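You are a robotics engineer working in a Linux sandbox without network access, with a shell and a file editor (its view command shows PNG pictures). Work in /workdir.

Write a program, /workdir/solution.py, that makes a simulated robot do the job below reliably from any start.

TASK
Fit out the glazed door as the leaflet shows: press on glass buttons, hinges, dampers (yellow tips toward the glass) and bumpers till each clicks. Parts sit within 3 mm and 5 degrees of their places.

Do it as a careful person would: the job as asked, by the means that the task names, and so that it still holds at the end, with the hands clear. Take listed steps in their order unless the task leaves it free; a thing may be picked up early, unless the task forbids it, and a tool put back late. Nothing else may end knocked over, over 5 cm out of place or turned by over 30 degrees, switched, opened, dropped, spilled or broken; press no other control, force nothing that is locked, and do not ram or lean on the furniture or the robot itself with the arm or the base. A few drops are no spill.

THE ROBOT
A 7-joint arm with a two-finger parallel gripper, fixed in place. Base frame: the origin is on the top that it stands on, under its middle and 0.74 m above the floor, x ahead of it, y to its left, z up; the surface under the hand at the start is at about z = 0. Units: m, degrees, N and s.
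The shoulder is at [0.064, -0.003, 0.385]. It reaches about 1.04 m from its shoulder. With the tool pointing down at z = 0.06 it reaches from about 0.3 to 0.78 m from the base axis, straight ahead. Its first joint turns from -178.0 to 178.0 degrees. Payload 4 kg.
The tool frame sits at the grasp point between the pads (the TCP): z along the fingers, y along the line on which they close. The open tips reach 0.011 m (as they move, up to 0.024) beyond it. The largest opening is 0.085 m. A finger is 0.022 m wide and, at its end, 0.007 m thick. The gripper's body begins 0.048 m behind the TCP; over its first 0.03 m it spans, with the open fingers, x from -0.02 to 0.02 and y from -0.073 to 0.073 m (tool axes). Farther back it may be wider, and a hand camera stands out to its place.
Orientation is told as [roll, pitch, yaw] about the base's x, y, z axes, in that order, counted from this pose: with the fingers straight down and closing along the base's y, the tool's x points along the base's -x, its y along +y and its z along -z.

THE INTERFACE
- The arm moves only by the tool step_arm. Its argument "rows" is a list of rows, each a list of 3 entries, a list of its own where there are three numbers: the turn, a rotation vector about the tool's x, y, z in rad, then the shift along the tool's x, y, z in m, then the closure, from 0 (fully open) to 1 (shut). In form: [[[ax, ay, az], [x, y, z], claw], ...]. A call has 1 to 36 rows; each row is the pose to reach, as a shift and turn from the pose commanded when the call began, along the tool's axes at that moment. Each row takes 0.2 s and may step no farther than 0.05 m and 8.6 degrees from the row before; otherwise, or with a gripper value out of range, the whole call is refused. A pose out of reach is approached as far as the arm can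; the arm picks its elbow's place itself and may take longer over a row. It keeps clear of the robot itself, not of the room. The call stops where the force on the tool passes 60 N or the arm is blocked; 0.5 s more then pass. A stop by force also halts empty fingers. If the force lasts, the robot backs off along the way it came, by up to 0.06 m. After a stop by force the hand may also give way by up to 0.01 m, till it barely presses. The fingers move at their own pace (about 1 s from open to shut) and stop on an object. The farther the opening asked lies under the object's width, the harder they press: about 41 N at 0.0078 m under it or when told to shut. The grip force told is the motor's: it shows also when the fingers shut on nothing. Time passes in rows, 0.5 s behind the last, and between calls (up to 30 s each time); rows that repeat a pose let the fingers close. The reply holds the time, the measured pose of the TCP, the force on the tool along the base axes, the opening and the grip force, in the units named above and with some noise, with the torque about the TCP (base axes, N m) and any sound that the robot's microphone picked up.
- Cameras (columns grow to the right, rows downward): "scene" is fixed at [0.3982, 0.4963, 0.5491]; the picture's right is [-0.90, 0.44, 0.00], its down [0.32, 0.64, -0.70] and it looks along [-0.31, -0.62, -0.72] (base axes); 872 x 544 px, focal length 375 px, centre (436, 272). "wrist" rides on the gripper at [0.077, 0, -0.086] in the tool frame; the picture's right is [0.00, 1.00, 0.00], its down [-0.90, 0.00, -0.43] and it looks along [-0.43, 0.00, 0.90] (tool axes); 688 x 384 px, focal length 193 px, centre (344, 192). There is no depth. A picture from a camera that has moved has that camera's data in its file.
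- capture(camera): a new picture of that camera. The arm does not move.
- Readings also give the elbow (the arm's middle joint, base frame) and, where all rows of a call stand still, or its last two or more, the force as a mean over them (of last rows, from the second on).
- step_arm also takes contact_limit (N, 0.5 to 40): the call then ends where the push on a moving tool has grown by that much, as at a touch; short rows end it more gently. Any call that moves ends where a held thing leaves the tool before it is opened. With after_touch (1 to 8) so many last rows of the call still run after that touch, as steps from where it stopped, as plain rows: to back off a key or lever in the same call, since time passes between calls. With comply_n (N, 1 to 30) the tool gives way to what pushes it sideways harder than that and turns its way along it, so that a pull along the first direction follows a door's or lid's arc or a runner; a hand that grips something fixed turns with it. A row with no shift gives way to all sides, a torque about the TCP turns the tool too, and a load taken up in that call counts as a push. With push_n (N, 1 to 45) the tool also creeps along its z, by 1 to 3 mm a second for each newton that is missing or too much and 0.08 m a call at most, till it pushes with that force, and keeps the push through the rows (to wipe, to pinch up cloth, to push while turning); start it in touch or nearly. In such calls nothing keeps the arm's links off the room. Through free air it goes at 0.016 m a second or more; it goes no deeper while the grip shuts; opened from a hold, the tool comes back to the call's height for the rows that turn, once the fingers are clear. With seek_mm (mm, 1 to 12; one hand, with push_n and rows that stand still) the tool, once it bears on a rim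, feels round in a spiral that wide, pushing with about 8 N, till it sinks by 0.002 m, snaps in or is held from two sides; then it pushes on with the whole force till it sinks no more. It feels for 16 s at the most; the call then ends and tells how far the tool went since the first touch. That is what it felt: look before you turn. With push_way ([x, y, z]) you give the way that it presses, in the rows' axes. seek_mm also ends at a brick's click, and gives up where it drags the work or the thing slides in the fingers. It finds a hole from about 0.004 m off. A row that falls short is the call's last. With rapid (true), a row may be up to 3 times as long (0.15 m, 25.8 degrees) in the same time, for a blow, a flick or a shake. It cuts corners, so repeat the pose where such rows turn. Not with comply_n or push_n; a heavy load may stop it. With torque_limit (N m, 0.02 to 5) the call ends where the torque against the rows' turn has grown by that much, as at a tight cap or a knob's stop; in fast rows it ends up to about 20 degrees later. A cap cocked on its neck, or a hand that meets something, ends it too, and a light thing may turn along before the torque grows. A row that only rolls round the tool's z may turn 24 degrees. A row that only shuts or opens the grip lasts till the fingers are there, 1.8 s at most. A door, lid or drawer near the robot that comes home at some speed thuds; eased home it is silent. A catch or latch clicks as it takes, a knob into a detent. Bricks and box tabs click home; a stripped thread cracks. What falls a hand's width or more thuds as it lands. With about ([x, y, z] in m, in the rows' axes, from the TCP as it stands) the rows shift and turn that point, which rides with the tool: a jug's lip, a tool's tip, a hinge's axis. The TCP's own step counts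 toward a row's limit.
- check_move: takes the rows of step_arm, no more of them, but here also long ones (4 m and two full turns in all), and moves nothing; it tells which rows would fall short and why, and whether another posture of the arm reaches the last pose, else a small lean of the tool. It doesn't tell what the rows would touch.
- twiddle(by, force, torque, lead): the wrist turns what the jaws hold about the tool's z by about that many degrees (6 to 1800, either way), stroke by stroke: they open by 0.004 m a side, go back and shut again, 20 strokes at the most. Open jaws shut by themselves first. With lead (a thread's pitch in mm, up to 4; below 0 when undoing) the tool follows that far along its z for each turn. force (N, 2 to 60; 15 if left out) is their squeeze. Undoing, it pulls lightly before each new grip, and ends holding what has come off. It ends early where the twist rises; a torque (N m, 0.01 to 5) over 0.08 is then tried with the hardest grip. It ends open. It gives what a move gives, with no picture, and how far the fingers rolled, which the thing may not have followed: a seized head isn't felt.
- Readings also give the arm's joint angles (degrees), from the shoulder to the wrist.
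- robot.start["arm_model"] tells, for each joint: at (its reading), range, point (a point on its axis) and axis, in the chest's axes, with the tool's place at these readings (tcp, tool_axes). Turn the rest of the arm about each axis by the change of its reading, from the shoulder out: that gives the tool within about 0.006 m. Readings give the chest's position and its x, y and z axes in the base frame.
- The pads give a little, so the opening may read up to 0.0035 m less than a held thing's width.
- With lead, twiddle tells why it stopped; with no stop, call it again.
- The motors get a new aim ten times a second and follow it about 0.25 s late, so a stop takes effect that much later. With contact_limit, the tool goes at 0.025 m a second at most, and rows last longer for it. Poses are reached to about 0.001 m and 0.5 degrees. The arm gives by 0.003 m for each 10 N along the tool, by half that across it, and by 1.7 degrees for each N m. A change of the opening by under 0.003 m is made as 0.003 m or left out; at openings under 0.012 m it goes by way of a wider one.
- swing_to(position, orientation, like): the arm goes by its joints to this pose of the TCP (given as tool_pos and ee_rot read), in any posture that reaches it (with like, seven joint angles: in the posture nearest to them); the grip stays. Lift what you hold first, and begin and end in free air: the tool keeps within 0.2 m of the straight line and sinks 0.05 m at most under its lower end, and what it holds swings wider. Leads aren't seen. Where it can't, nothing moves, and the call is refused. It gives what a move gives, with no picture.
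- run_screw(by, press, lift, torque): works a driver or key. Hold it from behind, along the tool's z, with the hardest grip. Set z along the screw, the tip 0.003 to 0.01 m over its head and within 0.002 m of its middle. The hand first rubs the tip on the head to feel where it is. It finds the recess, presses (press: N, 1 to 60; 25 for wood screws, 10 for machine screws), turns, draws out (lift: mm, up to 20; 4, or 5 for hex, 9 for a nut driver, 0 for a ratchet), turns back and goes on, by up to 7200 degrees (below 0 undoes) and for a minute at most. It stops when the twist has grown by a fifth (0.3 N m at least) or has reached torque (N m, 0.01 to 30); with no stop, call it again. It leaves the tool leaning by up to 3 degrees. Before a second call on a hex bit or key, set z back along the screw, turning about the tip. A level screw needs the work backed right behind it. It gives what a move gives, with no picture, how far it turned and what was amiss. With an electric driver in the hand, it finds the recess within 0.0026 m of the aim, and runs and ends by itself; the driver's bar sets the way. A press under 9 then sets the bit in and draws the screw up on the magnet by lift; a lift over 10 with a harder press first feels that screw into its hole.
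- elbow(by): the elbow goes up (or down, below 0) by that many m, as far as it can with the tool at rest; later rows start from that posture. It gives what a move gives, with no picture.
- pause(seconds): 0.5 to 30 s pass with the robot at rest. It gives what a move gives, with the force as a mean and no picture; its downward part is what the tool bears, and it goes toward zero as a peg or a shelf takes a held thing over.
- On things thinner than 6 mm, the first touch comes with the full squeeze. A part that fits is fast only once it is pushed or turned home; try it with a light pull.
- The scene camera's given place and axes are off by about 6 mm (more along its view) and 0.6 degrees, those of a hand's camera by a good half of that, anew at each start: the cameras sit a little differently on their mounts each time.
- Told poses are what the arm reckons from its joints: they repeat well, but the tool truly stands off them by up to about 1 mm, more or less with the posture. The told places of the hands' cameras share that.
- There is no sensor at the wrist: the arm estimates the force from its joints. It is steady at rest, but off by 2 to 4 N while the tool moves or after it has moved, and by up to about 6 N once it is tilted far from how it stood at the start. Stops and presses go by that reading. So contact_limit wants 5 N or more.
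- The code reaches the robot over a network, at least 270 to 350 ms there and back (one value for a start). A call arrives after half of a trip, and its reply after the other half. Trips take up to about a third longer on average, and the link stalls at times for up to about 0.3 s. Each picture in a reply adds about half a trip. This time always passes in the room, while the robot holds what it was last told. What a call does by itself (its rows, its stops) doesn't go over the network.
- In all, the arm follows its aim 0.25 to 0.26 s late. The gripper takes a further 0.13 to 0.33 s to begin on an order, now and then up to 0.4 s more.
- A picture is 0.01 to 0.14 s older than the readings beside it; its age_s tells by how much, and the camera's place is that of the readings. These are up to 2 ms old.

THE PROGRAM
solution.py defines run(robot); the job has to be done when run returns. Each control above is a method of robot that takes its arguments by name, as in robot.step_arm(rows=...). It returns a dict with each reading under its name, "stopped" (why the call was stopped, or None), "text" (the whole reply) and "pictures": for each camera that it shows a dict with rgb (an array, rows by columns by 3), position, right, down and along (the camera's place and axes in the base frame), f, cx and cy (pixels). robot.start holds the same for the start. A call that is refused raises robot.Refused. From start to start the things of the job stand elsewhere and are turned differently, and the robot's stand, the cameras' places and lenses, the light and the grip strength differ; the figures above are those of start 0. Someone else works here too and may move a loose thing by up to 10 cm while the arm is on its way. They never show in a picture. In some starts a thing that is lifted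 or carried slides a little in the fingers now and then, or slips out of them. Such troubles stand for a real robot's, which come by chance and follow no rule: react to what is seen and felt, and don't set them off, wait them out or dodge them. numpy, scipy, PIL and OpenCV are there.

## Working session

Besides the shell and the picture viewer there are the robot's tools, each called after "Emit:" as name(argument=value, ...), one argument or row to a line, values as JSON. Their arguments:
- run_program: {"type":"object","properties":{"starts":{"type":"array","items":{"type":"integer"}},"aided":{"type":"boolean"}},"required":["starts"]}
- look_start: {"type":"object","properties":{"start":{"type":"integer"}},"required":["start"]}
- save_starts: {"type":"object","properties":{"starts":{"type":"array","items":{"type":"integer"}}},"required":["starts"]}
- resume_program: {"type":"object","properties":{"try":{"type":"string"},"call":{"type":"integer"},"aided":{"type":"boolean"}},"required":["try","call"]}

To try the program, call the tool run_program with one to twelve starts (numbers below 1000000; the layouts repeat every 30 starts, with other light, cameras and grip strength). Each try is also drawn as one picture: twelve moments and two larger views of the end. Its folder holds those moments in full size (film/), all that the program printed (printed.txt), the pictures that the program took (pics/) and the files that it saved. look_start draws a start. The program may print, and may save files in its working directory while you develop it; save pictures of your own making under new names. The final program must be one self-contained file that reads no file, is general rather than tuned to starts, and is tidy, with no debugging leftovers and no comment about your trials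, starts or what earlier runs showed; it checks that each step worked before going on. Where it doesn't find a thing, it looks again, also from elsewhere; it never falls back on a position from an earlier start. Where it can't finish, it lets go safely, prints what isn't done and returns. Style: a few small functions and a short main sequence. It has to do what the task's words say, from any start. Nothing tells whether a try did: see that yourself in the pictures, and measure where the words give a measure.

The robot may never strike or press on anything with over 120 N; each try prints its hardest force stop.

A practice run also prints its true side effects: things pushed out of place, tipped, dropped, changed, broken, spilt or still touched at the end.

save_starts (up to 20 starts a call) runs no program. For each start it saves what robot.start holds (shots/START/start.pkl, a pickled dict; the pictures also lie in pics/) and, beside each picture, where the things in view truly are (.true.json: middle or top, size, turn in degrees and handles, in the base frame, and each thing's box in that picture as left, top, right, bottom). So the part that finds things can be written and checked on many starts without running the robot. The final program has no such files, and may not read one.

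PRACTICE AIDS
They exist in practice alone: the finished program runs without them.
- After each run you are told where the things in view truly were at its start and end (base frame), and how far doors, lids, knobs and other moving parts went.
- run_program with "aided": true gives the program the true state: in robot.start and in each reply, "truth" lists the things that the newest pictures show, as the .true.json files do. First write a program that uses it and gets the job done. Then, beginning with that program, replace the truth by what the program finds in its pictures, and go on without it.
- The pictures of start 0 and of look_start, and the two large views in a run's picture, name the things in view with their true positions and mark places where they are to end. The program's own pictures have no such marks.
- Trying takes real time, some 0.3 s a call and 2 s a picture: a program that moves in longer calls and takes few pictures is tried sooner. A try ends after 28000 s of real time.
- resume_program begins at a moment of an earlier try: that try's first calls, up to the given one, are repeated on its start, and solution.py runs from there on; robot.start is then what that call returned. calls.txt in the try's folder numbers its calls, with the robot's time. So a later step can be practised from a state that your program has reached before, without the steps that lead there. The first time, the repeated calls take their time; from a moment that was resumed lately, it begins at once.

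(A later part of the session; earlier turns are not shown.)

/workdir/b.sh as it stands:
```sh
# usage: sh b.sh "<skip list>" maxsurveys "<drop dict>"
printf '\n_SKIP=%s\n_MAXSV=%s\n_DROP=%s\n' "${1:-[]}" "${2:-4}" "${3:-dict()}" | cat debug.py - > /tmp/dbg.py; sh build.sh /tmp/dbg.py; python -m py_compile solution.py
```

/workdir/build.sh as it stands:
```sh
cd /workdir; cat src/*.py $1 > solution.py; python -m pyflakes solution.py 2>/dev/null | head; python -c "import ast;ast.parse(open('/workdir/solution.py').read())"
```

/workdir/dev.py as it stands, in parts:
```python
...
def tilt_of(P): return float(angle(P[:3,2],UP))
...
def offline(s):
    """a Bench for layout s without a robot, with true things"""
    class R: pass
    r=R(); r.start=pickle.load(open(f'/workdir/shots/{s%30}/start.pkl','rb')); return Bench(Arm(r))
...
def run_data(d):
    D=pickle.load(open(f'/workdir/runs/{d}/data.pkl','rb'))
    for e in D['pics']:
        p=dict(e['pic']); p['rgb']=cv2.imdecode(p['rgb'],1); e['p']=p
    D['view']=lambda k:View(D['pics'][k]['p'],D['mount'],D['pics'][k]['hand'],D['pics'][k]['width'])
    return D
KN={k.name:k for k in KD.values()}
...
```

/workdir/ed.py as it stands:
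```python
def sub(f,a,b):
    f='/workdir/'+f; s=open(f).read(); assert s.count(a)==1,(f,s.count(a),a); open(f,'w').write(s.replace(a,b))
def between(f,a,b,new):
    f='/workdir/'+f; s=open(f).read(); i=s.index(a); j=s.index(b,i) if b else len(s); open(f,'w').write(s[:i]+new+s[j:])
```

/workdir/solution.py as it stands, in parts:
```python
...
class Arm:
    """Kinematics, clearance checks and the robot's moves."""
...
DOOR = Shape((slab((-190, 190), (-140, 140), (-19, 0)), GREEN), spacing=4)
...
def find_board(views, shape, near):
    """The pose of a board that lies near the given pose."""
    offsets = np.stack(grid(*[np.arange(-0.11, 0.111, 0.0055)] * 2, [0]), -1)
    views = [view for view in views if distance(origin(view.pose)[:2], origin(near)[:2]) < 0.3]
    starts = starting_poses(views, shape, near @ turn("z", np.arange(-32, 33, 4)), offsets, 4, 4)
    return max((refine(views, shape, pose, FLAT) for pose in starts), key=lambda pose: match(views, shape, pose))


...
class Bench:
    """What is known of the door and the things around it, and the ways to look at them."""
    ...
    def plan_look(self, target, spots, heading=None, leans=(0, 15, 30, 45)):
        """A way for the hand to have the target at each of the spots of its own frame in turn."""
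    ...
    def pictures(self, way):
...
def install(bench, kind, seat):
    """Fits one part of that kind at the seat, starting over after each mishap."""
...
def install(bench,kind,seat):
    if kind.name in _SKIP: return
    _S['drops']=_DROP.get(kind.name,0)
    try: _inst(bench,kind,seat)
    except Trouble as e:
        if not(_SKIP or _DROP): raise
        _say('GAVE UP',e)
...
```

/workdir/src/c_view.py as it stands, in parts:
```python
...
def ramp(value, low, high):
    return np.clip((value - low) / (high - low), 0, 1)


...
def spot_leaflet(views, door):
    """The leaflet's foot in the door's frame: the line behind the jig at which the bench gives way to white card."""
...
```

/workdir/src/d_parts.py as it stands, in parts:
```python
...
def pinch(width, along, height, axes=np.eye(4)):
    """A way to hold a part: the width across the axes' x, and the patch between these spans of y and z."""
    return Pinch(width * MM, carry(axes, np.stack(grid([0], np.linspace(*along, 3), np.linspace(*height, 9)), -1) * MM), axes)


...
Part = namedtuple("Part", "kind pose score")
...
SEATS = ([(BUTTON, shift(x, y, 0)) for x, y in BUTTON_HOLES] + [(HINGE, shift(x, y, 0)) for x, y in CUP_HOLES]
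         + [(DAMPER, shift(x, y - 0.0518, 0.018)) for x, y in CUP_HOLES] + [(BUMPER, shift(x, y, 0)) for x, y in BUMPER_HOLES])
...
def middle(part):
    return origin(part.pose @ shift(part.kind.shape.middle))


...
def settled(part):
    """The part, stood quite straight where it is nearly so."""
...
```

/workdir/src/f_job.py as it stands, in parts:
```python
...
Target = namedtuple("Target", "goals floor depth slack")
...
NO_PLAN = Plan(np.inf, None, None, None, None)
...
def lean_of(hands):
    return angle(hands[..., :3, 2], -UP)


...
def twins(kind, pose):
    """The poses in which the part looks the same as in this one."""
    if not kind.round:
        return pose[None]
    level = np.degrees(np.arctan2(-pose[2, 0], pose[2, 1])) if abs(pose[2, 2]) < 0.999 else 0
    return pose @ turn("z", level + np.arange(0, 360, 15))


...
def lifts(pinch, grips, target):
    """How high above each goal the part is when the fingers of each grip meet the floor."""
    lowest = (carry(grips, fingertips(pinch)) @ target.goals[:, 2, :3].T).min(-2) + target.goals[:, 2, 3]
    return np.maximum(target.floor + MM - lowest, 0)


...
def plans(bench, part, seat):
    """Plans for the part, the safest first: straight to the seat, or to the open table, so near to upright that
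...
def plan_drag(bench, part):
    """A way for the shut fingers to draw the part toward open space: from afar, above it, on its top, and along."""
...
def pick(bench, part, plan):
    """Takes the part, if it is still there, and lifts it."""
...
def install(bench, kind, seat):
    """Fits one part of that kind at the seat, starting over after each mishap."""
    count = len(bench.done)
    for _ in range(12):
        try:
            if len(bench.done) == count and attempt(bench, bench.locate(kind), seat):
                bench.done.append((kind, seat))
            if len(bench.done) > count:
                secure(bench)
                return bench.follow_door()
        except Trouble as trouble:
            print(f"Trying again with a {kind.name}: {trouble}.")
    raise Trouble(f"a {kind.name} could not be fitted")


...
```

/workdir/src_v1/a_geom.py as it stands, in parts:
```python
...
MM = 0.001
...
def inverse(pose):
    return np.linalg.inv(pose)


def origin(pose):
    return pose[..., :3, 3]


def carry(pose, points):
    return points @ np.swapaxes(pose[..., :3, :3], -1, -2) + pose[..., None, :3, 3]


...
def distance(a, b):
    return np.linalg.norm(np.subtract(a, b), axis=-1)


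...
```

```bash
cd /workdir; cat debug.py; cat dev.py; cat plantest.py; cat show.py tight.py; ls runs
```

```text
# ================================================================ practice only
import pickle,time
np.set_printoptions(precision=3,suppress=True,linewidth=220)
_T0=time.time(); _S={'pics':[],'ev':[],'truth':{},'tag':''}
_N={'glass button':'glass button','bumper':'door bumper','hinge':'cup hinge','damper':'clip-on damper'}
_log=open('log.txt','w')
def _say(*a):
    print(f"[{_S['arm'].reply['time_s']:.0f} c{_S['calls']} r{time.time()-_T0:.0f}]",*a,file=_log,flush=True)
def _rel(a,b):
    d=inverse(a)@b; return np.r_[origin(d)*1e3,np.degrees(Rotation.from_matrix(d[:3,:3]).as_rotvec())].round(1)
def _true(kind,c):
    T=[t for t in _S.get('last',[]) if t['name']==_N[kind.name]]
    if not T: return ''
    t=min(T,key=lambda t:distance(t['centre'],c)); return f"err {((c-t['centre'])*1e3).round(1)} true tilt {t.get('tilt')} yaw {t['yaw']}"
def _wrap(owner,name,after=None,before=None):
    f=getattr(owner,name) if owner else globals()[name]
    def g(*a,**k):
        old=_S['tag']; _S['tag']=name; n=len(_S['pics'])
        if before: before(*a,**k)
        try: r=f(*a,**k)
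        except Trouble as e:
            if not hasattr(e,'said'): e.said=1; _say('  !',name,e)
            raise
        finally: _S['tag']=old
        if after: after(r,*a,**k)
        return r
    setattr(owner,name,g) if owner else globals().__setitem__(name,g)
def _ev(what,kind,pose,n,**k): _S['ev'].append(dict(what=what,kind=kind.name,pose=pose,pics=list(range(len(_S['pics'])-n,len(_S['pics']))),t=_S['arm'].reply['time_s'],**k))
class _Spy:
    def __init__(s,r): s.r=r; s.start=r.start; s.Refused=r.Refused
    def __getattr__(s,n):
        def f(**k):
            try: r=getattr(s.r,n)(**k)
            except s.r.Refused as e:
                _S['calls']+=1; _say('  refused',n,str(e)[:40],_S['arm'].joints.round(),np.round(k.get('like',0))); raise
            _S['calls']+=1
            if n=='capture':
                p=dict(r['pictures'][k['camera']]); p['rgb']=cv2.imencode('.jpg',p['rgb'],[cv2.IMWRITE_JPEG_QUALITY,97,cv2.IMWRITE_JPEG_SAMPLING_FACTOR,cv2.IMWRITE_JPEG_SAMPLING_FACTOR_444])[1]
                _S['pics'].append(dict(tag=_S['tag'],pic=p,hand=_S['arm'].pose,width=_S['arm'].width,truth=r.get('truth'),t=_S['arm'].reply['time_s'])); _S['last']=r.get('truth') or []
            if (r.get('heard') or r.get('stopped') and _S['tag']!='lower') and 'push_n' not in k: _say('   ',n,'heard',r.get('heard'),'stopped',str(r.get('stopped'))[:90],'w',r.get('grip_width'))
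            return r
        return f
_tilt=lambda P:round(float(angle(P[:3,2],UP)))
_wrap(Bench,'find_door',lambda r,b:_say('door',origin(b.door),round(bearing(b.door[:3,0]),2),b.mount))
_brief=lambda L:[(p.kind.name[-6:],*(middle(p)[:2]*1e3).round().astype(int).tolist(),round(float(p.score),2)) for p in L]
_wrap(Bench,'survey',lambda r,b,e:(_say('survey',_brief([p for p in b.loose if p.score>p.kind.trust*.9])),_S['ev'].append(dict(what='survey',boards=b.boards,loose=[(p.kind.name,p.pose,p.score) for p in b.loose],t=b.arm.reply['time_s']))))
_wrap(Bench,'scan',lambda r,b,w,reach:(_S['ev'].append(dict(what='scan',pics=list(range(len(_S['pics'])-len(r),len(_S['pics']))),t=b.arm.reply['time_s'],fitted=[(p.kind.name,p.pose) for p in b.fitted()])),reach<.34 and _say('  scan',len(r))))
_wrap(Bench,'locate')
_fp=fit_part
def fit_part(views,kind,place,boxes,hint=None):
    p=_fp(views,kind,place,boxes,hint)
    if hint is not None: _say('seen',kind.name,middle(p),'tilt',_tilt(p.pose),'score',round(p.score,2),_true(kind,middle(p))); _ev('seen',kind,p.pose,len(views),place=place,hint=hint,boxes=boxes)
    return p
def _plan(r,b,part,pinch,target,room,firm):
    _S['kind']=part.kind
    _S['ev'].append(dict(what='plan',kind=part.kind.name,pose=part.pose,target=tuple(target),boxes=b.boxes(),joints=b.arm.joints,ok=r.grip is not None))
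    if r.grip is not None or target.floor>.02: _say('  plan','seat' if target.floor>.02 else f'table tilt {_tilt(target.goals[0])} w {pinch.width}',round(r.cost,1),'room',room,firm,*(() if r.grip is None else ('leans',round(lean_of(r.pick.poses[1])),round(lean_of(target.goals[0]@r.grip)),'grip',(origin(r.grip)*1e3).round(1))))
_wrap(None,'plan_move',_plan)
def _near(r,v,p):
    _ev('near',p.kind,p.pose,1)
    if not r: _say('  near',r,evidence([v],p.kind.shape,p.pose,np.zeros((1,3)),1.2),_true(p.kind,middle(p)))
_wrap(None,'still_there',_near)
_wrap(None,'pick')
_wrap(None,'plan_drag',lambda r,b,p:_say('  DRAG',(origin(r.poses[4])-origin(r.poses[2]))*1e3,'lean',round(lean_of(r.poses[0]))))
_wrap(None,'drag',None,lambda b,p:_S.update(goal=p.pose))
def _ins(arm,kind,seat,way,grip):
    _S['held']=inverse(grip); _S['goal']=way.poses[2]@inverse(grip); _S['goal'][2,3]=seat[2,3]
    _S['bench'].picture(); _ev('held',kind,arm.pose@inverse(grip),1,new=arm.pose@inverse(grip)); _say('  held w',arm.width,'top',round(_S['top'],3),_true(kind,carry(arm.pose@inverse(grip),kind.shape.middle[None])[0]),'my tilt',_tilt(arm.pose@inverse(grip)))
def _dl(b,kind,plan,seat): _S.update(top=0,held=inverse(plan.grip),goal=plan.target.goals[0])
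_wrap(None,'deliver',None,_dl)
_wrap(None,'insert',None,_ins)
def _fd0(b): _S['door0']=b.door
def _fd(r,b):
    T=[t for t in _S.get('last',[]) if 'door' in t['name'] and 'bumper' not in t['name']]
    _say('  door moved',_rel(_S['door0'],b.door)[[0,1,5]],[(((origin(b.door)-t['centre'])*1e3).round(1)[:2].tolist(),round(float(bearing(b.door[:3,0])-t['yaw']+45)%90-45,2)) for t in T][:1])
_wrap(Bench,'follow_door',_fd,_fd0)
_lg=let_go
def let_go(arm,width,**k):
    if _S['tag']=='pick': _say('  pick failed w',arm.width,'want',width,str(arm.reply['stopped'])[:60],origin(arm.pose))
    _lg(arm,width,**k)
_stay=Arm.stay
def _pd(arm,rows=1,**k):
    z=arm.pose[2,3]; _stay(arm,rows,**k)
    if 'push_n' in k:
        q=arm.reply; _say('  push' if rows>1 else '  open',k['push_n'],k.get('seek_mm',''),'F',q['force'][2],'w',q['grip_width'],str(q['stopped'])[17:45],q.get('heard') or '',_rel(_S['goal'],arm.pose@_S['held']) if len(arm.load) else round((arm.pose[2,3]-z)*1e3,1))
Arm.stay=_pd
_wrap(None,'lower',lambda r,arm,h,l:_say('  lowered',_rel(_S['goal'],arm.pose@_S['held']) if len(arm.load) else '',str(arm.reply['stopped'])[:30]))
_wrap(None,'inspect',lambda r,b,kind,seat:(_ev('inspect',kind,r.pose,3,seat=seat),_say('  inspect',round(r.score,2),_rel(seat,r.pose),_true(kind,carry(seat,kind.shape.middle[None])[0]))))
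for _n in('put_back','attempt'): _wrap(None,_n)
_wrap(None,'press',lambda r,*a:_say('  press',r))
_wrap(None,'install',lambda r,b,kind,seat:_say('DONE',kind.name))
_inst=install
def install(bench,kind,seat):
    if kind.name in _SKIP: return
    _S['drops']=_DROP.get(kind.name,0)
    try: _inst(bench,kind,seat)
    except Trouble as e:
        if not(_SKIP or _DROP): raise
        _say('GAVE UP',e)
_sv=Bench.survey
def _svy(b,e):
    _S['sv']=_S.get('sv',0)+1
    if _S['sv']>_MAXSV: raise Trouble('survey budget')
    _sv(b,e)
Bench.survey=_svy
_rng=np.random.default_rng(int(time.time()))
_route=Arm.route
def _rt(arm,goal,boxes):
    c=_route(arm,goal,boxes)
    if len(arm.load):
        P=np.vstack([arm.joints,c]); S=np.concatenate([np.linspace(a,b,9) for a,b in zip(P,P[1:])]); _S['top']=origin(arm.hands(S))[:,2].max()
        if _S.get('drops') and _S['tag']=='deliver':
            _S['drops']-=1; k=int(_rng.uniform(.15,.9)*len(S))
            for j in c[:k//9]: arm.swing(j)
            arm.swing(S[k]); arm.load=NOTHING; _say('  TEST DROP at',origin(arm.pose)); arm.grip(arm.width+.006); arm.stay(3); raise Dropped('test drop')
    return c
Arm.route=_rt
_init=Bench.__init__
def _binit(s,arm): _init(s,arm); _S['arm']=arm; _S['bench']=s
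Bench.__init__=_binit
_run=run
def run(robot):
    _S['calls']=0
    try: _run(_Spy(robot))
    finally:
        b=_S['bench']; pickle.dump(dict(pics=_S['pics'],ev=_S['ev'],door=b.door,mount=b.mount,leaflet=b.leaflet),open('data.pkl','wb')); print('fitted',len(b.done),'clicks',b.arm.clicks,'pops',b.arm.pops,'real',round(time.time()-_T0))
import pickle,time,json,glob,sys,os
exec(''.join(open(f).read() for f in sorted(glob.glob('/workdir/src/[a-z]_*.py'))))
def truths(s):
    T={}
    for c in ('scene','wrist'):
        for t in json.load(open(f'shots/{s}/pics/000_{c}.true.json'))['things']: T[(t['name'],tuple(t['centre']))]=t
    return list(T.values())
def tip_of(r): return shift(r['tool_pos'])@spin(Rotation.from_euler('xyz',r['ee_rot'],degrees=True).as_rotvec())@DOWN@shift(0,0,TCP_TO_TIP)
def yaw_of(T): return np.degrees(np.arctan2(T[1,0],T[0,0]))
def tile(ims,cols):
    ims=list(ims); h=max(i.shape[0] for i in ims); w=max(i.shape[1] for i in ims)
    ims=[np.pad(i,((0,h-i.shape[0]),(0,w-i.shape[1]),(0,0))) for i in ims]
    while len(ims)%cols: ims.append(ims[0]*0)
    return np.vstack([np.hstack(ims[i:i+cols]) for i in range(0,len(ims),cols)])
def save(n,im): cv2.imwrite(f'/workdir/v/{n}',np.ascontiguousarray(im[...,::-1]))
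def load(d):
    D=pickle.load(open(d+'/data.pkl','rb'))
    for e in D['log']:
        p=dict(e['pic']); p['rgb']=cv2.imdecode(p['rgb'],1); e['view']=View(p,D['mount'],e['hand'],e['width'])
    G=[]
    for e in D['log']:
        if isinstance(e['tag'],dict):
            if G and G[-1][0] is e['tag']: G[-1][1].append(e['view'])
            else: G.append((e['tag'],[e['view']]))
    D['groups']=G; D['survey']=[e['view'] for e in D['log'] if e['tag']=='survey']; D['doorviews']=[e['view'] for e in D['log'] if e['tag']=='door']
    return D
def patch(v,P,r,sc):
    u,w=v.project(np.array(P)); M=np.array([[sc,0,(r-u)*sc],[0,sc,(r-w)*sc]]); return cv2.warpAffine(v.rgb,M,(int(2*r*sc),)*2,flags=cv2.INTER_CUBIC),M
KD={'glass button':BUTTON,'door bumper':BUMPER,'cup hinge':HINGE,'clip-on damper':DAMPER}
SH={k:v.shape for k,v in KD.items()}
np.set_printoptions(precision=3,suppress=True,linewidth=200)
def draw(v,shape,pose,r,sc,extra=None):
    c=carry(pose,shape.middle[None])[0]; im,M=patch(v,c,r,sc); pts,out,w,pa=shape.outline(v,pose)
    for p,q in zip(v.project(pts)@M[:,:2].T+M[:,2],pa): cv2.circle(im,tuple(np.round(p*16).astype(int)),14,(0,255,0) if q.any() else (255,0,255),-1,cv2.LINE_AA,4)
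    if extra: cv2.putText(im,extra,(3,14),0,.45,(255,255,0),1)
    return im
def tilt_of(P): return float(angle(P[:3,2],UP))
DS=sorted(glob.glob('/workdir/runs/01[01]_*'))

def alltruth(D):
    T={}
    for e in D['log']:
        for t in e['truth']: T[(t['name'],tuple(t['centre']))]=t
    return list(T.values())
def offline(s):
    """a Bench for layout s without a robot, with true things"""
    class R: pass
    r=R(); r.start=pickle.load(open(f'/workdir/shots/{s%30}/start.pkl','rb')); return Bench(Arm(r))
def seats_of(door):
    return {'glass button':[door@shift(x,y,0) for x,y in BUTTON_HOLES],'hinge':[door@shift(x,y,0) for x,y in CUP_HOLES],'damper':[door@shift(x,y-.0478,.018) for x,y in CUP_HOLES],'bumper':[door@shift(x,y,0) for x,y in BUMPER_HOLES]}
def run_data(d):
    D=pickle.load(open(f'/workdir/runs/{d}/data.pkl','rb'))
    for e in D['pics']:
        p=dict(e['pic']); p['rgb']=cv2.imdecode(p['rgb'],1); e['p']=p
    D['view']=lambda k:View(D['pics'][k]['p'],D['mount'],D['pics'][k]['hand'],D['pics'][k]['width'])
    return D
KN={k.name:k for k in KD.values()}
def draw_boxes(v,boxes,sc=2,col=(0,255,255)):
    im=cv2.resize(v.rgb,None,fx=sc,fy=sc,interpolation=cv2.INTER_CUBIC)
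    for pose,half in boxes:
        if half.max()>.5: continue
        C=np.array(list(product((-1,1),repeat=3)))
        for a in range(8):
            for b in range(a):
                if (C[a]!=C[b]).sum()==1:
                    P=carry(pose,np.linspace(C[a],C[b],60)*half); P=P[((P-origin(v.pose))@v.pose[:3,2])>.02]
                    for p in (v.project(P)+.5)*sc-.5: cv2.circle(im,tuple(np.round(np.clip(p,-9999,9999)*16).astype(int)),10,col,-1,cv2.LINE_AA,4)
    return im
from dev import *
# replans the recorded close looks
for d in sys.argv[1:]:
    D=run_data(d); sv=[e for e in D['ev'] if e['what']=='survey'][0]
    b=offline(int(d.split('start')[1])); b.door=D['door']; b.boards=sv['boards']
    for e in D['ev']:
        if e['what']!='seen': continue
        k=KN[e['kind']]; part=settled(Part(k,e['pose'],1)); tl=tilt_of(part.pose)
        if tl<30: continue
        seat=b.door@[s for kk,s in SEATS if kk is k][0]; T=Target(twins(k,seat),b.door[2,3],k.depth,k.slack); t0=time.time()
        p=next((p for p in plans(b,part,T) if p is not NO_PLAN),None); line=f"{d[-2:]} {e['t']:.0f} {k.name} {middle(part)} tilt {tl:.0f} {time.time()-t0:.0f}s "
        if p:
            x,_,z=(carry(inverse(p.grip),p.pinch.patch)/MM).T; cover=(ramp(np.abs(x), 11.5, 9) * ramp(z, 0.5, -1.5)).mean()
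            line+=f"-> {'seat' if p.target is T else 'table %.0f'%tilt_of(p.target.goals[0])} w {p.pinch.width:.3f} cost {p.cost:.1f} leans {lean_of(p.pick.poses[1]):.0f} {lean_of(p.target.goals[0]@p.grip):.0f} cover {cover:.2f} lift {lifts(p.pinch,p.grip,p.target).min()*1e3:.1f}"
        print(line,flush=True)
from dev import *
# show.py run:t[,t..] ...   draws the events nearest to these times
ims=[]
for a in sys.argv[1:]:
    d,ts=a.split(':'); D=run_data(d)
    for T in map(float,ts.split(',')):
        e=min([e for e in D['ev'] if e['what'] in('seen','near','held','inspect')],key=lambda e:abs(e['t']-T)); k=KN[e['kind']]
        r={'hinge':100,'damper':52}.get(e['kind'],36)
        ims+=[draw(D['view'](n),k.shape,e.get('new',e['pose']),r,130/r,f"{d[-7:]} {e['what']} {e['t']:.0f}") for n in e['pics']]
save('a.png',tile(ims,6 if len(ims)>9 else 3))
from dev import *
ims=[]
for a in sys.argv[1:]:
    d,T=a.split(':'); D=run_data(d); e=min([e for e in D['ev'] if e['what']=='seen'],key=lambda e:abs(e['t']-float(T)))
    k=KN[e['kind']]; c=carry(e['pose'],k.shape.middle[None])[0]
    print(a,'door frame',(carry(inverse(D['door']),c[None])[0]*1e3).round(1),'axis',inverse(D['door'])[:3,:3]@e['pose'][:3,2],'y',inverse(D['door'])[:3,:3]@e['pose'][:3,1])
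    ims+=[D['view'](n).rgb for n in e['pics'][::2]]
save('a.png',tile(ims,2))
002_start1
004_start1
005_start1
006_start1
007_start1
008_start1
009_start17
010_start35
010_start47
011_start30
011_start32
011_start34
011_start36
011_start39
011_start43
011_start45
011_start49
011_start53
011_start54
011_start56
011_start58
012_start1
013_start9
014_start0
014_start9
015_start0
016_start0
017_start0
018_start1
018_start4
019_start1
019_start4
020_start4
021_start4
022_start1
023_start1
024_start4
024_start9
025_start1
025_start9
026_start2
026_start3
026_start7
026_start8
027_start0
027_start1
027_start5
027_start6
028_start0
029_start0
030_start0
031_start6
032_start10
032_start11
032_start2
032_start3
032_start4
032_start7
032_start8
032_start9
033_start2
033_start3
033_start4
033_start7
033_start8
033_start9
```

View /workdir/start0/pics/000_scene.png

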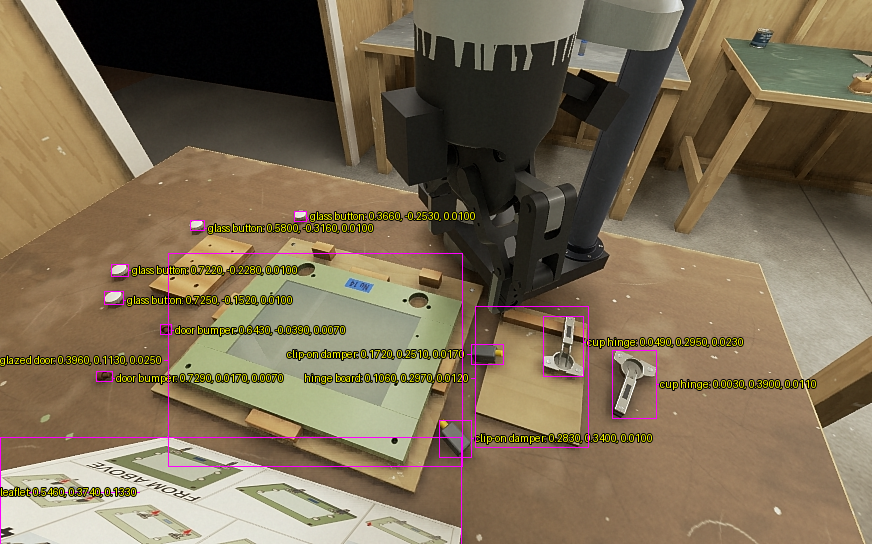

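```bash
cd /workdir; export OMP_NUM_THREADS=1; cat > plantest.py <<'EOF'
from dev import *
# replans the recorded close looks
mintilt=float(os.environ.get('T',30))
for d in sys.argv[1:]:
    D=run_data(d); sv=[e for e in D['ev'] if e['what']=='survey'][0]
    b=offline(int(d.split('start')[1])); b.door=D['door']; b.boards=sv['boards']
    b.leaflet=D['leaflet'] if 'leaflet' in D else spot_leaflet([D['view'](k) for k in range(6)],b.door)
    last=None
    for e in D['ev']:
        if e['what']!='seen': continue
        k=KN[e['kind']]; part=settled(Part(k,e['pose'],1)); tl=tilt_of(part.pose)
        if tl<mintilt: continue
        if last is not None and distance(last,middle(part))<.003: continue
        last=middle(part)
        seat=b.door@[s for kk,s in SEATS if kk is k][0]; T=Target(twins(k,seat),b.door[2,3],k.depth,k.slack); t0=time.time()
        p=next((p for p in plans(b,part,T) if p is not NO_PLAN),None); line=f"{d[-2:]} {e['t']:.0f} {k.name} {(carry(inverse(b.door),middle(part)[None])[0]*1e3).round()} tilt {tl:.0f} {time.time()-t0:.0f}s "
        if p:
            x,_,z=(carry(inverse(p.grip),p.pinch.patch)/MM).T; cover=(ramp(np.abs(x), 11.5, 9) * ramp(z, 0.5, -7.5)).mean()
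            line+=f"-> {'seat' if p.target is T else 'table %.0f'%tilt_of(p.target.goals[0])} w {p.pinch.width:.3f} cost {p.cost:.1f} leans {lean_of(p.pick.poses[1]):.0f} {lean_of(p.target.goals[0]@p.grip):.0f} firm {cover:.2f} lift {lifts(p.pinch,p.grip,p.target).min()*1e3:.1f}"
        else:
            t0=time.time()
            try: w=plan_drag(b,part); line+=f"DRAG {inverse(b.door)[:3,:3]@(origin(w.poses[4])-origin(w.poses[2]))*1e3} lean {lean_of(w.poses[0]):.0f} {time.time()-t0:.0f}s"
            except Trouble as e: line+=str(e)
        print(line,flush=True)
EOF
(python plantest.py 033_start4 033_start9 033_start2 > o1.txt 2>&1 &) ; timeout 560 python plantest.py 033_start8 033_start3 033_start7 > o2.txt 2>&1; cat o1.txt o2.txt
```

```text
t4 334 glass button [225.  32. -25.] tilt 44 4s -> seat w 0.026 cost 2.4 leans 9 35 firm 0.79 lift 4.3
t4 524 hinge [-226. -115.  -20.] tilt 180 6s DRAG [-12.508  21.646  -0.   ] lean 15 1s
t9 970 bumper [ 392. -194.  -27.] tilt 90 6s -> table 0 w 0.014 cost 4.2 leans 55 35 firm 0.72 lift 5.0
t9 1012 bumper [297.  44. -25.] tilt 134 9s -> table 40 w 0.014 cost 5.3 leans 39 55 firm 0.61 lift 6.9
t9 1078 bumper [ 439. -257.  -27.] tilt 71 1s -> seat w 0.014 cost 5.5 leans 6 65 firm 0.62 lift 3.8
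t9 1124 bumper [278.  60. -25.] tilt 180 11s -> table 90 w 0.014 cost 7.0 leans 50 40 firm 0.31 lift 6.9
t9 1190 bumper [ 403. -299.  -28.] tilt 71 2s -> seat w 0.014 cost 4.7 leans 6 65 firm 0.62 lift 3.8
t9 1232 bumper [ 395. -230.  -27.] tilt 71 2s -> seat w 0.014 cost 5.1 leans 6 65 firm 0.62 lift 3.8
t9 1252 bumper [ 333. -294.  -27.] tilt 90 5s -> table 0 w 0.014 cost 4.3 leans 60 30 firm 0.74 lift 3.0
t9 1321 bumper [254. -35. -27.] tilt 90 7s -> table 20 w 0.014 cost 5.6 leans 5 65 firm 0.56 lift 0.0
t9 1377 bumper [-175.  119.    7.] tilt 71 2s -> seat w 0.014 cost 4.9 leans 11 60 firm 0.50 lift 3.4
t8 1033 bumper [419. -65. -27.] tilt 90 6s -> table 20 w 0.014 cost 4.2 leans 15 55 firm 0.63 lift 4.6
t8 1122 bumper [ 249. -219.  -27.] tilt 90 5s -> table 0 w 0.014 cost 5.2 leans 50 40 firm 0.67 lift 4.7
t8 1250 bumper [ 90. 138.   7.] tilt 90 6s -> table 0 w 0.014 cost 5.3 leans 60 30 firm 0.74 lift 3.8
t8 1301 bumper [-114.  121.    7.] tilt 71 2s -> seat w 0.014 cost 4.7 leans 76 5 firm 0.78 lift 4.3
t8 1319 bumper [25. 58.  7.] tilt 90 6s -> table 0 w 0.014 cost 4.6 leans 60 30 firm 0.74 lift 3.8
t8 1395 bumper [-171.  127.    7.] tilt 71 2s -> seat w 0.014 cost 6.0 leans 6 65 firm 0.55 lift 3.5
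t8 1464 bumper [ 86. 177. -27.] tilt 71 13s -> table 20 w 0.014 cost 4.4 leans 9 60 firm 0.75 lift 0.0
t3 899 bumper [ 185. -263.  -27.] tilt 90 7s -> table 0 w 0.014 cost 5.5 leans 45 45 firm 0.66 lift 5.6
t3 1029 bumper [ 415. -216.  -27.] tilt 90 8s -> table 20 w 0.014 cost 4.5 leans 15 55 firm 0.69 lift 5.5
t3 1103 bumper [ 409. -258.  -27.] tilt 90 5s -> table 20 w 0.014 cost 4.3 leans 5 65 firm 0.69 lift 0.7
t3 1180 bumper [ 406. -260.  -27.] tilt 71 1s -> seat w 0.014 cost 4.7 leans 6 65 firm 0.62 lift 3.8
t7 821 bumper [463. -80. -27.] tilt 90 5s -> table 0 w 0.014 cost 5.2 leans 35 55 firm 0.56 lift 5.8
t7 948 bumper [ 234. -292.  -27.] tilt 90 5s -> table 0 w 0.014 cost 4.4 leans 50 40 firm 0.66 lift 5.6
```

```bash
cd /workdir; python - <<'EOF'
from ed import *
sub('src/f_job.py',"for _ in range(12):","for _ in range(20):")
EOF
sh b.sh "[]" 2; tail -n 12 runs/033_start9/log.txt | cut -c1-200; tail -n 12 runs/033_start4/log.txt | cut -c1-200; grep -n "" runs/033_start4/calls.txt | sed -n 312,322p | cut -c1-200
```

```text
[1774 c852 r1415]   ! attempt the bumper cannot be gripped where it lies
[1815 c861 r1426] seen bumper [ 0.539 -0.164  0.006] tilt 73 score 0.53 err [-1.1  0.5  0. ] true tilt 71 yaw -178.0
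[1815 c861 r1427]   plan seat inf room 0.005
[1815 c861 r1428]   plan seat inf room 0.0025
[1815 c861 r1449]   plan seat inf room 0
[1815 c861 r1469]   ! attempt the bumper cannot be gripped where it lies
[1856 c870 r1481] seen bumper [ 0.539 -0.163  0.006] tilt 72 score 0.55 err [-1.   0.6 -0.1] true tilt 71 yaw -178.0
[1856 c870 r1482]   plan seat inf room 0.005
[1856 c870 r1483]   plan seat inf room 0.0025
[1856 c870 r1505]   plan seat inf room 0
[1856 c870 r1527]   ! attempt the bumper cannot be gripped where it lies
[1856 c870 r1527]   ! install a bumper could not be fitted
[762 c380 r558]   ! attempt the hinge cannot be gripped where it lies
[778 c387 r571] seen hinge [0.244 0.127 0.014] tilt 180 score 0.67 err [ 0.5  0.7 -1. ] true tilt 180 yaw 86.0
[778 c387 r571]   plan seat inf room 0.005
[778 c387 r571]   plan seat inf room 0.0025
[778 c387 r572]   plan seat inf room 0
[778 c387 r574]   ! attempt the hinge cannot be gripped where it lies
[796 c394 r587] seen hinge [0.245 0.127 0.014] tilt 180 score 0.66 err [ 0.6  0.8 -1. ] true tilt 180 yaw 86.0
[796 c394 r587]   plan seat inf room 0.005
[796 c394 r587]   plan seat inf room 0.0025
[796 c394 r589]   plan seat inf room 0
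[796 c394 r591]   ! attempt the hinge cannot be gripped where it lies
[796 c394 r591]   ! install a hinge could not be fitted
312:312 607.6 s step_arm
313:313 608.0 s capture
314:314 610.4 s step_arm
315:315 610.7 s capture
316:316 612.9 s step_arm
317:317 613.2 s capture
318:318 623.8 s swing_to
319:319 625.2 s step_arm
320:320 625.5 s capture
321:321 627.9 s step_arm
322:322 628.2 s capture
```

```bash
cd /workdir; cat o1.txt | tail -n 8; ls /tmp/*.py; cat /tmp/x.py 2>/dev/null | head -60; grep -n "" runs/033_start4/log.txt | sed -n '/DONE hinge/,+25p' | cut -c1-180 | head -60
```

```text
t9 1012 bumper [297.  44. -25.] tilt 134 9s -> table 40 w 0.014 cost 5.3 leans 39 55 firm 0.61 lift 6.9
t9 1078 bumper [ 439. -257.  -27.] tilt 71 1s -> seat w 0.014 cost 5.5 leans 6 65 firm 0.62 lift 3.8
t9 1124 bumper [278.  60. -25.] tilt 180 11s -> table 90 w 0.014 cost 7.0 leans 50 40 firm 0.31 lift 6.9
t9 1190 bumper [ 403. -299.  -28.] tilt 71 2s -> seat w 0.014 cost 4.7 leans 6 65 firm 0.62 lift 3.8
t9 1232 bumper [ 395. -230.  -27.] tilt 71 2s -> seat w 0.014 cost 5.1 leans 6 65 firm 0.62 lift 3.8
t9 1252 bumper [ 333. -294.  -27.] tilt 90 5s -> table 0 w 0.014 cost 4.3 leans 60 30 firm 0.74 lift 3.0
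t9 1321 bumper [254. -35. -27.] tilt 90 7s -> table 20 w 0.014 cost 5.6 leans 5 65 firm 0.56 lift 0.0
t9 1377 bumper [-175.  119.    7.] tilt 71 2s -> seat w 0.014 cost 4.9 leans 11 60 firm 0.50 lift 3.4
/tmp/dbg.py
/tmp/x.py

def run(robot):
    arm=Arm(robot); arm.closure=1-.037/.085
    def say(t):
        r=robot.capture(camera='wrist'); q=arm.reply
        print(t,origin(arm.pose).round(4),q['force'],q['grip_width'],repr(q.get('heard')),q['stopped'],[(x['centre'],x['tilt']) for x in r['truth'] if 'button' in x['name']])
    say('start')
    arm.grip(0.03); say('30')
    arm.grip(0.0); say('0')
53:[602 c310 r401] DONE hinge
54:[613 c317 r412] seen hinge [0.244 0.127 0.014] tilt 180 score 0.67 err [ 0.4  0.8 -1. ] true tilt 180 yaw 86.0
55:[613 c317 r412]   plan seat inf room 0.005
56:[613 c317 r412]   plan seat inf room 0.0025
57:[613 c317 r413]   plan seat inf room 0
58:[613 c317 r415]   ! attempt the hinge cannot be gripped where it lies
59:[630 c324 r430] seen hinge [0.245 0.127 0.014] tilt 180 score 0.65 err [ 0.6  0.8 -1.1] true tilt 180 yaw 86.0
60:[630 c324 r430]   plan seat inf room 0.005
61:[630 c324 r430]   plan seat inf room 0.0025
62:[630 c324 r432]   plan seat inf room 0
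63:[630 c324 r433]   ! attempt the hinge cannot be gripped where it lies
64:[647 c331 r445] seen hinge [0.244 0.127 0.014] tilt 180 score 0.67 err [ 0.5  0.8 -1.1] true tilt 180 yaw 86.0
65:[647 c331 r445]   plan seat inf room 0.005
66:[647 c331 r445]   plan seat inf room 0.0025
67:[647 c331 r446]   plan seat inf room 0
68:[647 c331 r447]   ! attempt the hinge cannot be gripped where it lies
69:[662 c338 r458] seen hinge [0.244 0.127 0.014] tilt 180 score 0.67 err [ 0.4  0.7 -1. ] true tilt 180 yaw 86.0
70:[662 c338 r458]   plan seat inf room 0.005
71:[662 c338 r458]   plan seat inf room 0.0025
72:[662 c338 r459]   plan seat inf room 0
73:[662 c338 r460]   ! attempt the hinge cannot be gripped where it lies
74:[678 c345 r477] seen hinge [0.244 0.127 0.014] tilt 180 score 0.68 err [ 0.5  0.8 -1.1] true tilt 180 yaw 86.0
75:[678 c345 r477]   plan seat inf room 0.005
76:[678 c345 r477]   plan seat inf room 0.0025
77:[678 c345 r480]   plan seat inf room 0
78:[678 c345 r481]   ! attempt the hinge cannot be gripped where it lies
```

```bash
cd /workdir; cat o1.txt | tail -n 5; pgrep -af plantest; cat > rs.py <<'EOF'
from dev import *
# rs.py run done_count t : appends a resume of the bench state to the debug build
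d,n,T=sys.argv[1],int(sys.argv[2]),float(sys.argv[3])
D=run_data(d); sv=[e for e in D['ev'] if e['what']=='survey'][0]
leaf=D['leaflet'] if 'leaflet' in D else spot_leaflet([D['view'](k) for k in range(6)],D['door'])
e=min([e for e in D['ev'] if e['what']=='seen'],key=lambda e:abs(e['t']-T))
left={k.name for k,_ in SEATS[n:]}
loose=[(e['kind'],e['pose'],1.0)]+[l for l in sv['loose'] if l[0] in left and l[0]!=e['kind']]
st=dict(door=D['door'].tolist(),mount=D['mount'].tolist(),leaflet=leaf.tolist(),boards=[(p.tolist(),h.tolist()) for p,h in sv['boards']],loose=[(k,p.tolist(),float(s)) for k,p,s in loose])
open('solution.py','a').write(f'''
_ST={st!r}
def _run(robot):
    b=Bench(Arm(robot)); A=np.array; K={{k.name:k for k,_ in SEATS}}
    b.door,b.mount,b.leaflet=A(_ST['door']),A(_ST['mount']),A(_ST['leaflet']); b.boards=[(A(p),A(h)) for p,h in _ST['boards']]
    b.loose=[Part(K[k],A(p),s) for k,p,s in _ST['loose']]; b.done=SEATS[:{n}]; b.arm.clicks={n}
    b.lookout=b.plan_look(origin(b.door),[(0.02,0,0.15)],-b.door[:3,1]); b.arm.closure=0.1
    b.skew=inverse(find_board(b.pictures(b.lookout),DOOR,b.door))@b.door
    try:
        for kind,seat in SEATS[{n}:{sys.argv[4] if len(sys.argv)>4 else n+1}]: install(b,kind,seat)
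    except Trouble as e: print('stopped',e)
''')
EOF
export OMP_NUM_THREADS=1; sh b.sh "[]" 1; python rs.py 033_start4 5 613; grep -c DONE runs/033_start4/log.txt; grep "DONE" runs/033_start9/log.txt | wc -l; grep "DONE" runs/033_start8/log.txt | wc -l
```

```text
t9 1190 bumper [ 403. -299.  -28.] tilt 71 2s -> seat w 0.014 cost 4.7 leans 6 65 firm 0.62 lift 3.8
t9 1232 bumper [ 395. -230.  -27.] tilt 71 2s -> seat w 0.014 cost 5.1 leans 6 65 firm 0.62 lift 3.8
t9 1252 bumper [ 333. -294.  -27.] tilt 90 5s -> table 0 w 0.014 cost 4.3 leans 60 30 firm 0.74 lift 3.0
t9 1321 bumper [254. -35. -27.] tilt 90 7s -> table 20 w 0.014 cost 5.6 leans 5 65 firm 0.56 lift 0.0
t9 1377 bumper [-175.  119.    7.] tilt 71 2s -> seat w 0.014 cost 4.9 leans 11 60 firm 0.50 lift 3.4
5
9
9
```

Emit:
resume_program(
  try="033_start4",
  call=317,
  aided=true,
)

```text
start 4: the program ran to its end; ended at 1202 s after 274 calls; force stops 0; side effects: none; picture: runs/034_start4/film.png
truly, at the start (base frame, m): glass button middle [0.198, -0.369, 0.018], turned 168.0 degrees; glass button middle [0.414, -0.377, 0.01], turned 51.0 degrees; glass button middle [0.354, -0.532, 0.01], turned 11.0 degrees; glass button middle [0.391, -0.324, 0.008], turned -114.0 degrees; cup hinge middle [0.223, 0.283, 0.023], turned -91.0 degrees; cup hinge middle [0.221, 0.205, 0.023], turned -91.0 degrees; clip-on damper middle [0.386, 0.228, 0.014], turned -12.0 degrees; clip-on damper middle [0.524, 0.239, 0.01], turned 110.0 degrees; door bumper middle [0.469, -0.524, 0.007], turned 65.0 degrees; door bumper middle [0.071, -0.35, 0.007], turned -52.0 degrees; leaflet middle [0.663, -0.124, 0.133], turned -88.0 degrees; glazed door middle [0.36, -0.1, 0.025], turned -90.0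 degrees
truly, at the end (base frame, m): glass button middle [0.315, 0.041, 0.034], turned -117.0 degrees; glass button middle [0.314, -0.239, 0.034], turned 83.0 degrees; glass button middle [0.404, -0.239, 0.034], turned 55.0 degrees; glass button middle [0.405, 0.041, 0.034], turned -117.0 degrees; cup hinge middle [0.211, -0.214, 0.037], turned -90.0 degrees; cup hinge middle [0.342, 0.404, 0.021], turned 163.0 degrees; clip-on damper middle [0.386, 0.228, 0.014], turned -12.0 degrees; clip-on damper middle [0.524, 0.239, 0.01], turned 110.0 degrees; door bumper middle [0.469, -0.524, 0.007], turned 65.0 degrees; door bumper middle [0.071, -0.35, 0.007], turned -52.0 degrees; hinge board middle [0.263, 0.243, 0.012], turned -91.0 degrees; wood glue bottle middle [0.665, 0.52, 0.093], turned -100.0 degrees
Trying again with a hinge: the fingers did not get hold of the hinge.
Trying again with a hinge: the fingers did not get hold of the hinge.
Trying again with a hinge: no hinge was found.
Trying again with a hinge: survey budget.
Trying again with a hinge: survey budget.
Trying again with a hinge: survey budget.
Trying again with a hinge: survey budget.
Trying again with a hinge: survey budget.
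Trying again with a hinge: survey budget.
Trying again with a hinge: survey budget.
Trying again with a hinge: survey budget.
Trying again with a hinge: survey budget.
Trying again with a hinge: survey budget.
Trying again with a hinge: survey budget.
Trying again with a hinge: survey budget.
Trying again with a hinge: survey budget.
stopped a hinge could not be fitted
fitted 5 clicks 5 pops 0 real 551
```

```bash
cd /workdir; cut -c1-200 runs/034_start4/log.txt | head -90; cat o1.txt | tail -n 5; pgrep -af plantest
```

```text
[629 c11 r212] seen hinge [0.244 0.127 0.014] tilt 180 score 0.67 err [ 0.4  0.8 -1.1] true tilt 180 yaw 86.0
[629 c11 r212]   plan seat inf room 0.005 0.45
[629 c11 r212]   plan seat inf room 0.0025 0.45
[629 c11 r214]   plan seat inf room 0.005 0.25
[629 c11 r214]   plan seat inf room 0.0025 0.25
[629 c11 r218]   DRAG [21.651 12.5    0.   ] lean 15
[652 c18 r224]   lowered  stopped in row 8: the force on
[669 c30 r235] seen hinge [0.263 0.134 0.014] tilt 180 score 0.63 err [ 1.   1.5 -1. ] true tilt 180 yaw 88.0
[669 c30 r235]   plan seat inf room 0.005 0.45
[669 c30 r235]   plan seat inf room 0.0025 0.45
[669 c30 r237]   plan seat inf room 0.005 0.25
[669 c30 r237]   plan seat inf room 0.0025 0.25
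[669 c30 r240]   DRAG [8.485 8.485 0.   ] lean 15
[689 c37 r246]   lowered  stopped in row 8: the force on
[706 c49 r256] seen hinge [0.27  0.137 0.014] tilt 180 score 0.64 err [ 0.9  1.4 -1. ] true tilt 180 yaw 89.0
[706 c49 r256]   plan seat inf room 0.005 0.45
[706 c49 r256]   plan seat inf room 0.0025 0.45
[706 c49 r258]   plan seat inf room 0.005 0.25
[706 c49 r258]   plan seat inf room 0.0025 0.25
[706 c49 r264]   DRAG [11.591  3.106  0.   ] lean 15
[728 c56 r270]   lowered  stopped in row 7: the force on
[745 c68 r280] seen hinge [0.28  0.139 0.014] tilt 180 score 0.62 err [ 0.6  0.7 -1.1] true tilt 180 yaw 85.0
[745 c68 r280]   plan seat inf room 0.005 0.45
[745 c68 r280]   plan seat inf room 0.0025 0.45
[745 c68 r289]   plan table tilt 90 w 0.016 6.6 room 0.0025 0.45 leans 15 75 grip [  0.  -39.8  13.6]
[767 c74 r295]     step_arm heard None stopped stopped in row 3: the force on the tool changed by as much as was asked; the commanded pos w 0.0275
[770 c74 r295]   pick failed w 0.0275 want 0.016 stopped in row 3: the force on the tool changed by as much a [0.271 0.139 0.007]
[773 c76 r296]   ! pick the fingers did not get hold of the hinge
[784 c84 r303] seen hinge [0.279 0.139 0.014] tilt 179 score 0.63 err [ 0.1  1.3 -1.3] true tilt 180 yaw 85.0
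[784 c84 r303]   plan seat inf room 0.005 0.45
[784 c84 r303]   plan seat inf room 0.0025 0.45
[784 c84 r312]   plan seat inf room 0.005 0.25
[784 c84 r312]   plan seat inf room 0.0025 0.25
[784 c84 r320]   plan table tilt 60 w 0.016 7.9 room 0.0025 0.25 leans 45 75 grip [  0.  -44.1   8.5]
[810 c89 r327]     step_arm heard None stopped stopped in row 1: the force on the tool changed by as much as was asked; the commanded pos w 0.0273
[812 c89 r327]   pick failed w 0.0273 want 0.016 stopped in row 1: the force on the tool changed by as much a [0.289 0.138 0.031]
[815 c91 r328]   ! pick the fingers did not get hold of the hinge
[830 c101 r336] seen hinge [0.28  0.141 0.014] tilt 179 score 0.64 err [-0.2  0.5 -1.5] true tilt 180 yaw 83.0
[830 c101 r336]   plan seat inf room 0.005 0.45
[830 c101 r336]   plan seat inf room 0.0025 0.45
[830 c101 r344]   plan seat inf room 0.005 0.25
[830 c101 r344]   plan seat inf room 0.0025 0.25
[830 c101 r357]   plan table tilt 90 w 0.016 6.0 room 0.0025 0.25 leans 31 60 grip [  0.  -40.9  10.5]
[890 c122 r376]   lowered [ 20.7   4.  128.2  -0.2 107.6  -0. ] stopped in row 10: the force o
[913 c136 r387] seen hinge [0.364 0.427 0.013] tilt 28 score 0.15 err [22.3 23.1 -7.6] true tilt 90 yaw 163.0
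[923 c142 r391]   scan 2
[957 c163 r407]   scan 7
[977 c170 r429] seen hinge [0.29  0.141 0.021] tilt 28 score 0.24 err [ -52.  -262.7    0.5] true tilt 90 yaw 163.0
[1150 c261 r533] survey [('damper', 523, 240, 0.68), ('damper', 388, 229, 0.5), ('bumper', 71, -349, 0.61), ('bumper', 469, -524, 0.54)]
[1202 c274 r551] seen hinge [0.342 0.407 0.011] tilt 27 score 0.18 err [ -0.4   3.5 -10.4] true tilt 90 yaw 163.0
[1202 c274 r551]   ! locate no hinge was found
[1202 c274 r551]   ! locate survey budget
[1202 c274 r551]   ! locate survey budget
[1202 c274 r551]   ! locate survey budget
[1202 c274 r551]   ! locate survey budget
[1202 c274 r551]   ! locate survey budget
[1202 c274 r551]   ! locate survey budget
[1202 c274 r551]   ! locate survey budget
[1202 c274 r551]   ! locate survey budget
[1202 c274 r551]   ! locate survey budget
[1202 c274 r551]   ! locate survey budget
[1202 c274 r551]   ! locate survey budget
[1202 c274 r551]   ! locate survey budget
[1202 c274 r551]   ! locate survey budget
[1202 c274 r551]   ! install a hinge could not be fitted
t9 1435 bumper [ 64. 181. -27.] tilt 73 72s DRAG [-11.593   3.1     0.   ] lean 0 1s
t9 1474 bumper [264. -25.  -7.] tilt 180 11s -> table 90 w 0.014 cost 4.9 leans 35 55 firm 0.91 lift 1.8
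t9 1489 bumper [ 64. 181. -27.] tilt 73 67s DRAG [-11.593   3.1     0.   ] lean 0 0s
t2 762 bumper [ 297. -305.  -27.] tilt 90 3s -> table 0 w 0.014 cost 4.6 leans 45 45 firm 0.66 lift 5.6
t2 887 bumper [249.  95. -27.] tilt 90 5s -> table 0 w 0.014 cost 5.1 leans 45 45 firm 0.66 lift 5.6
```

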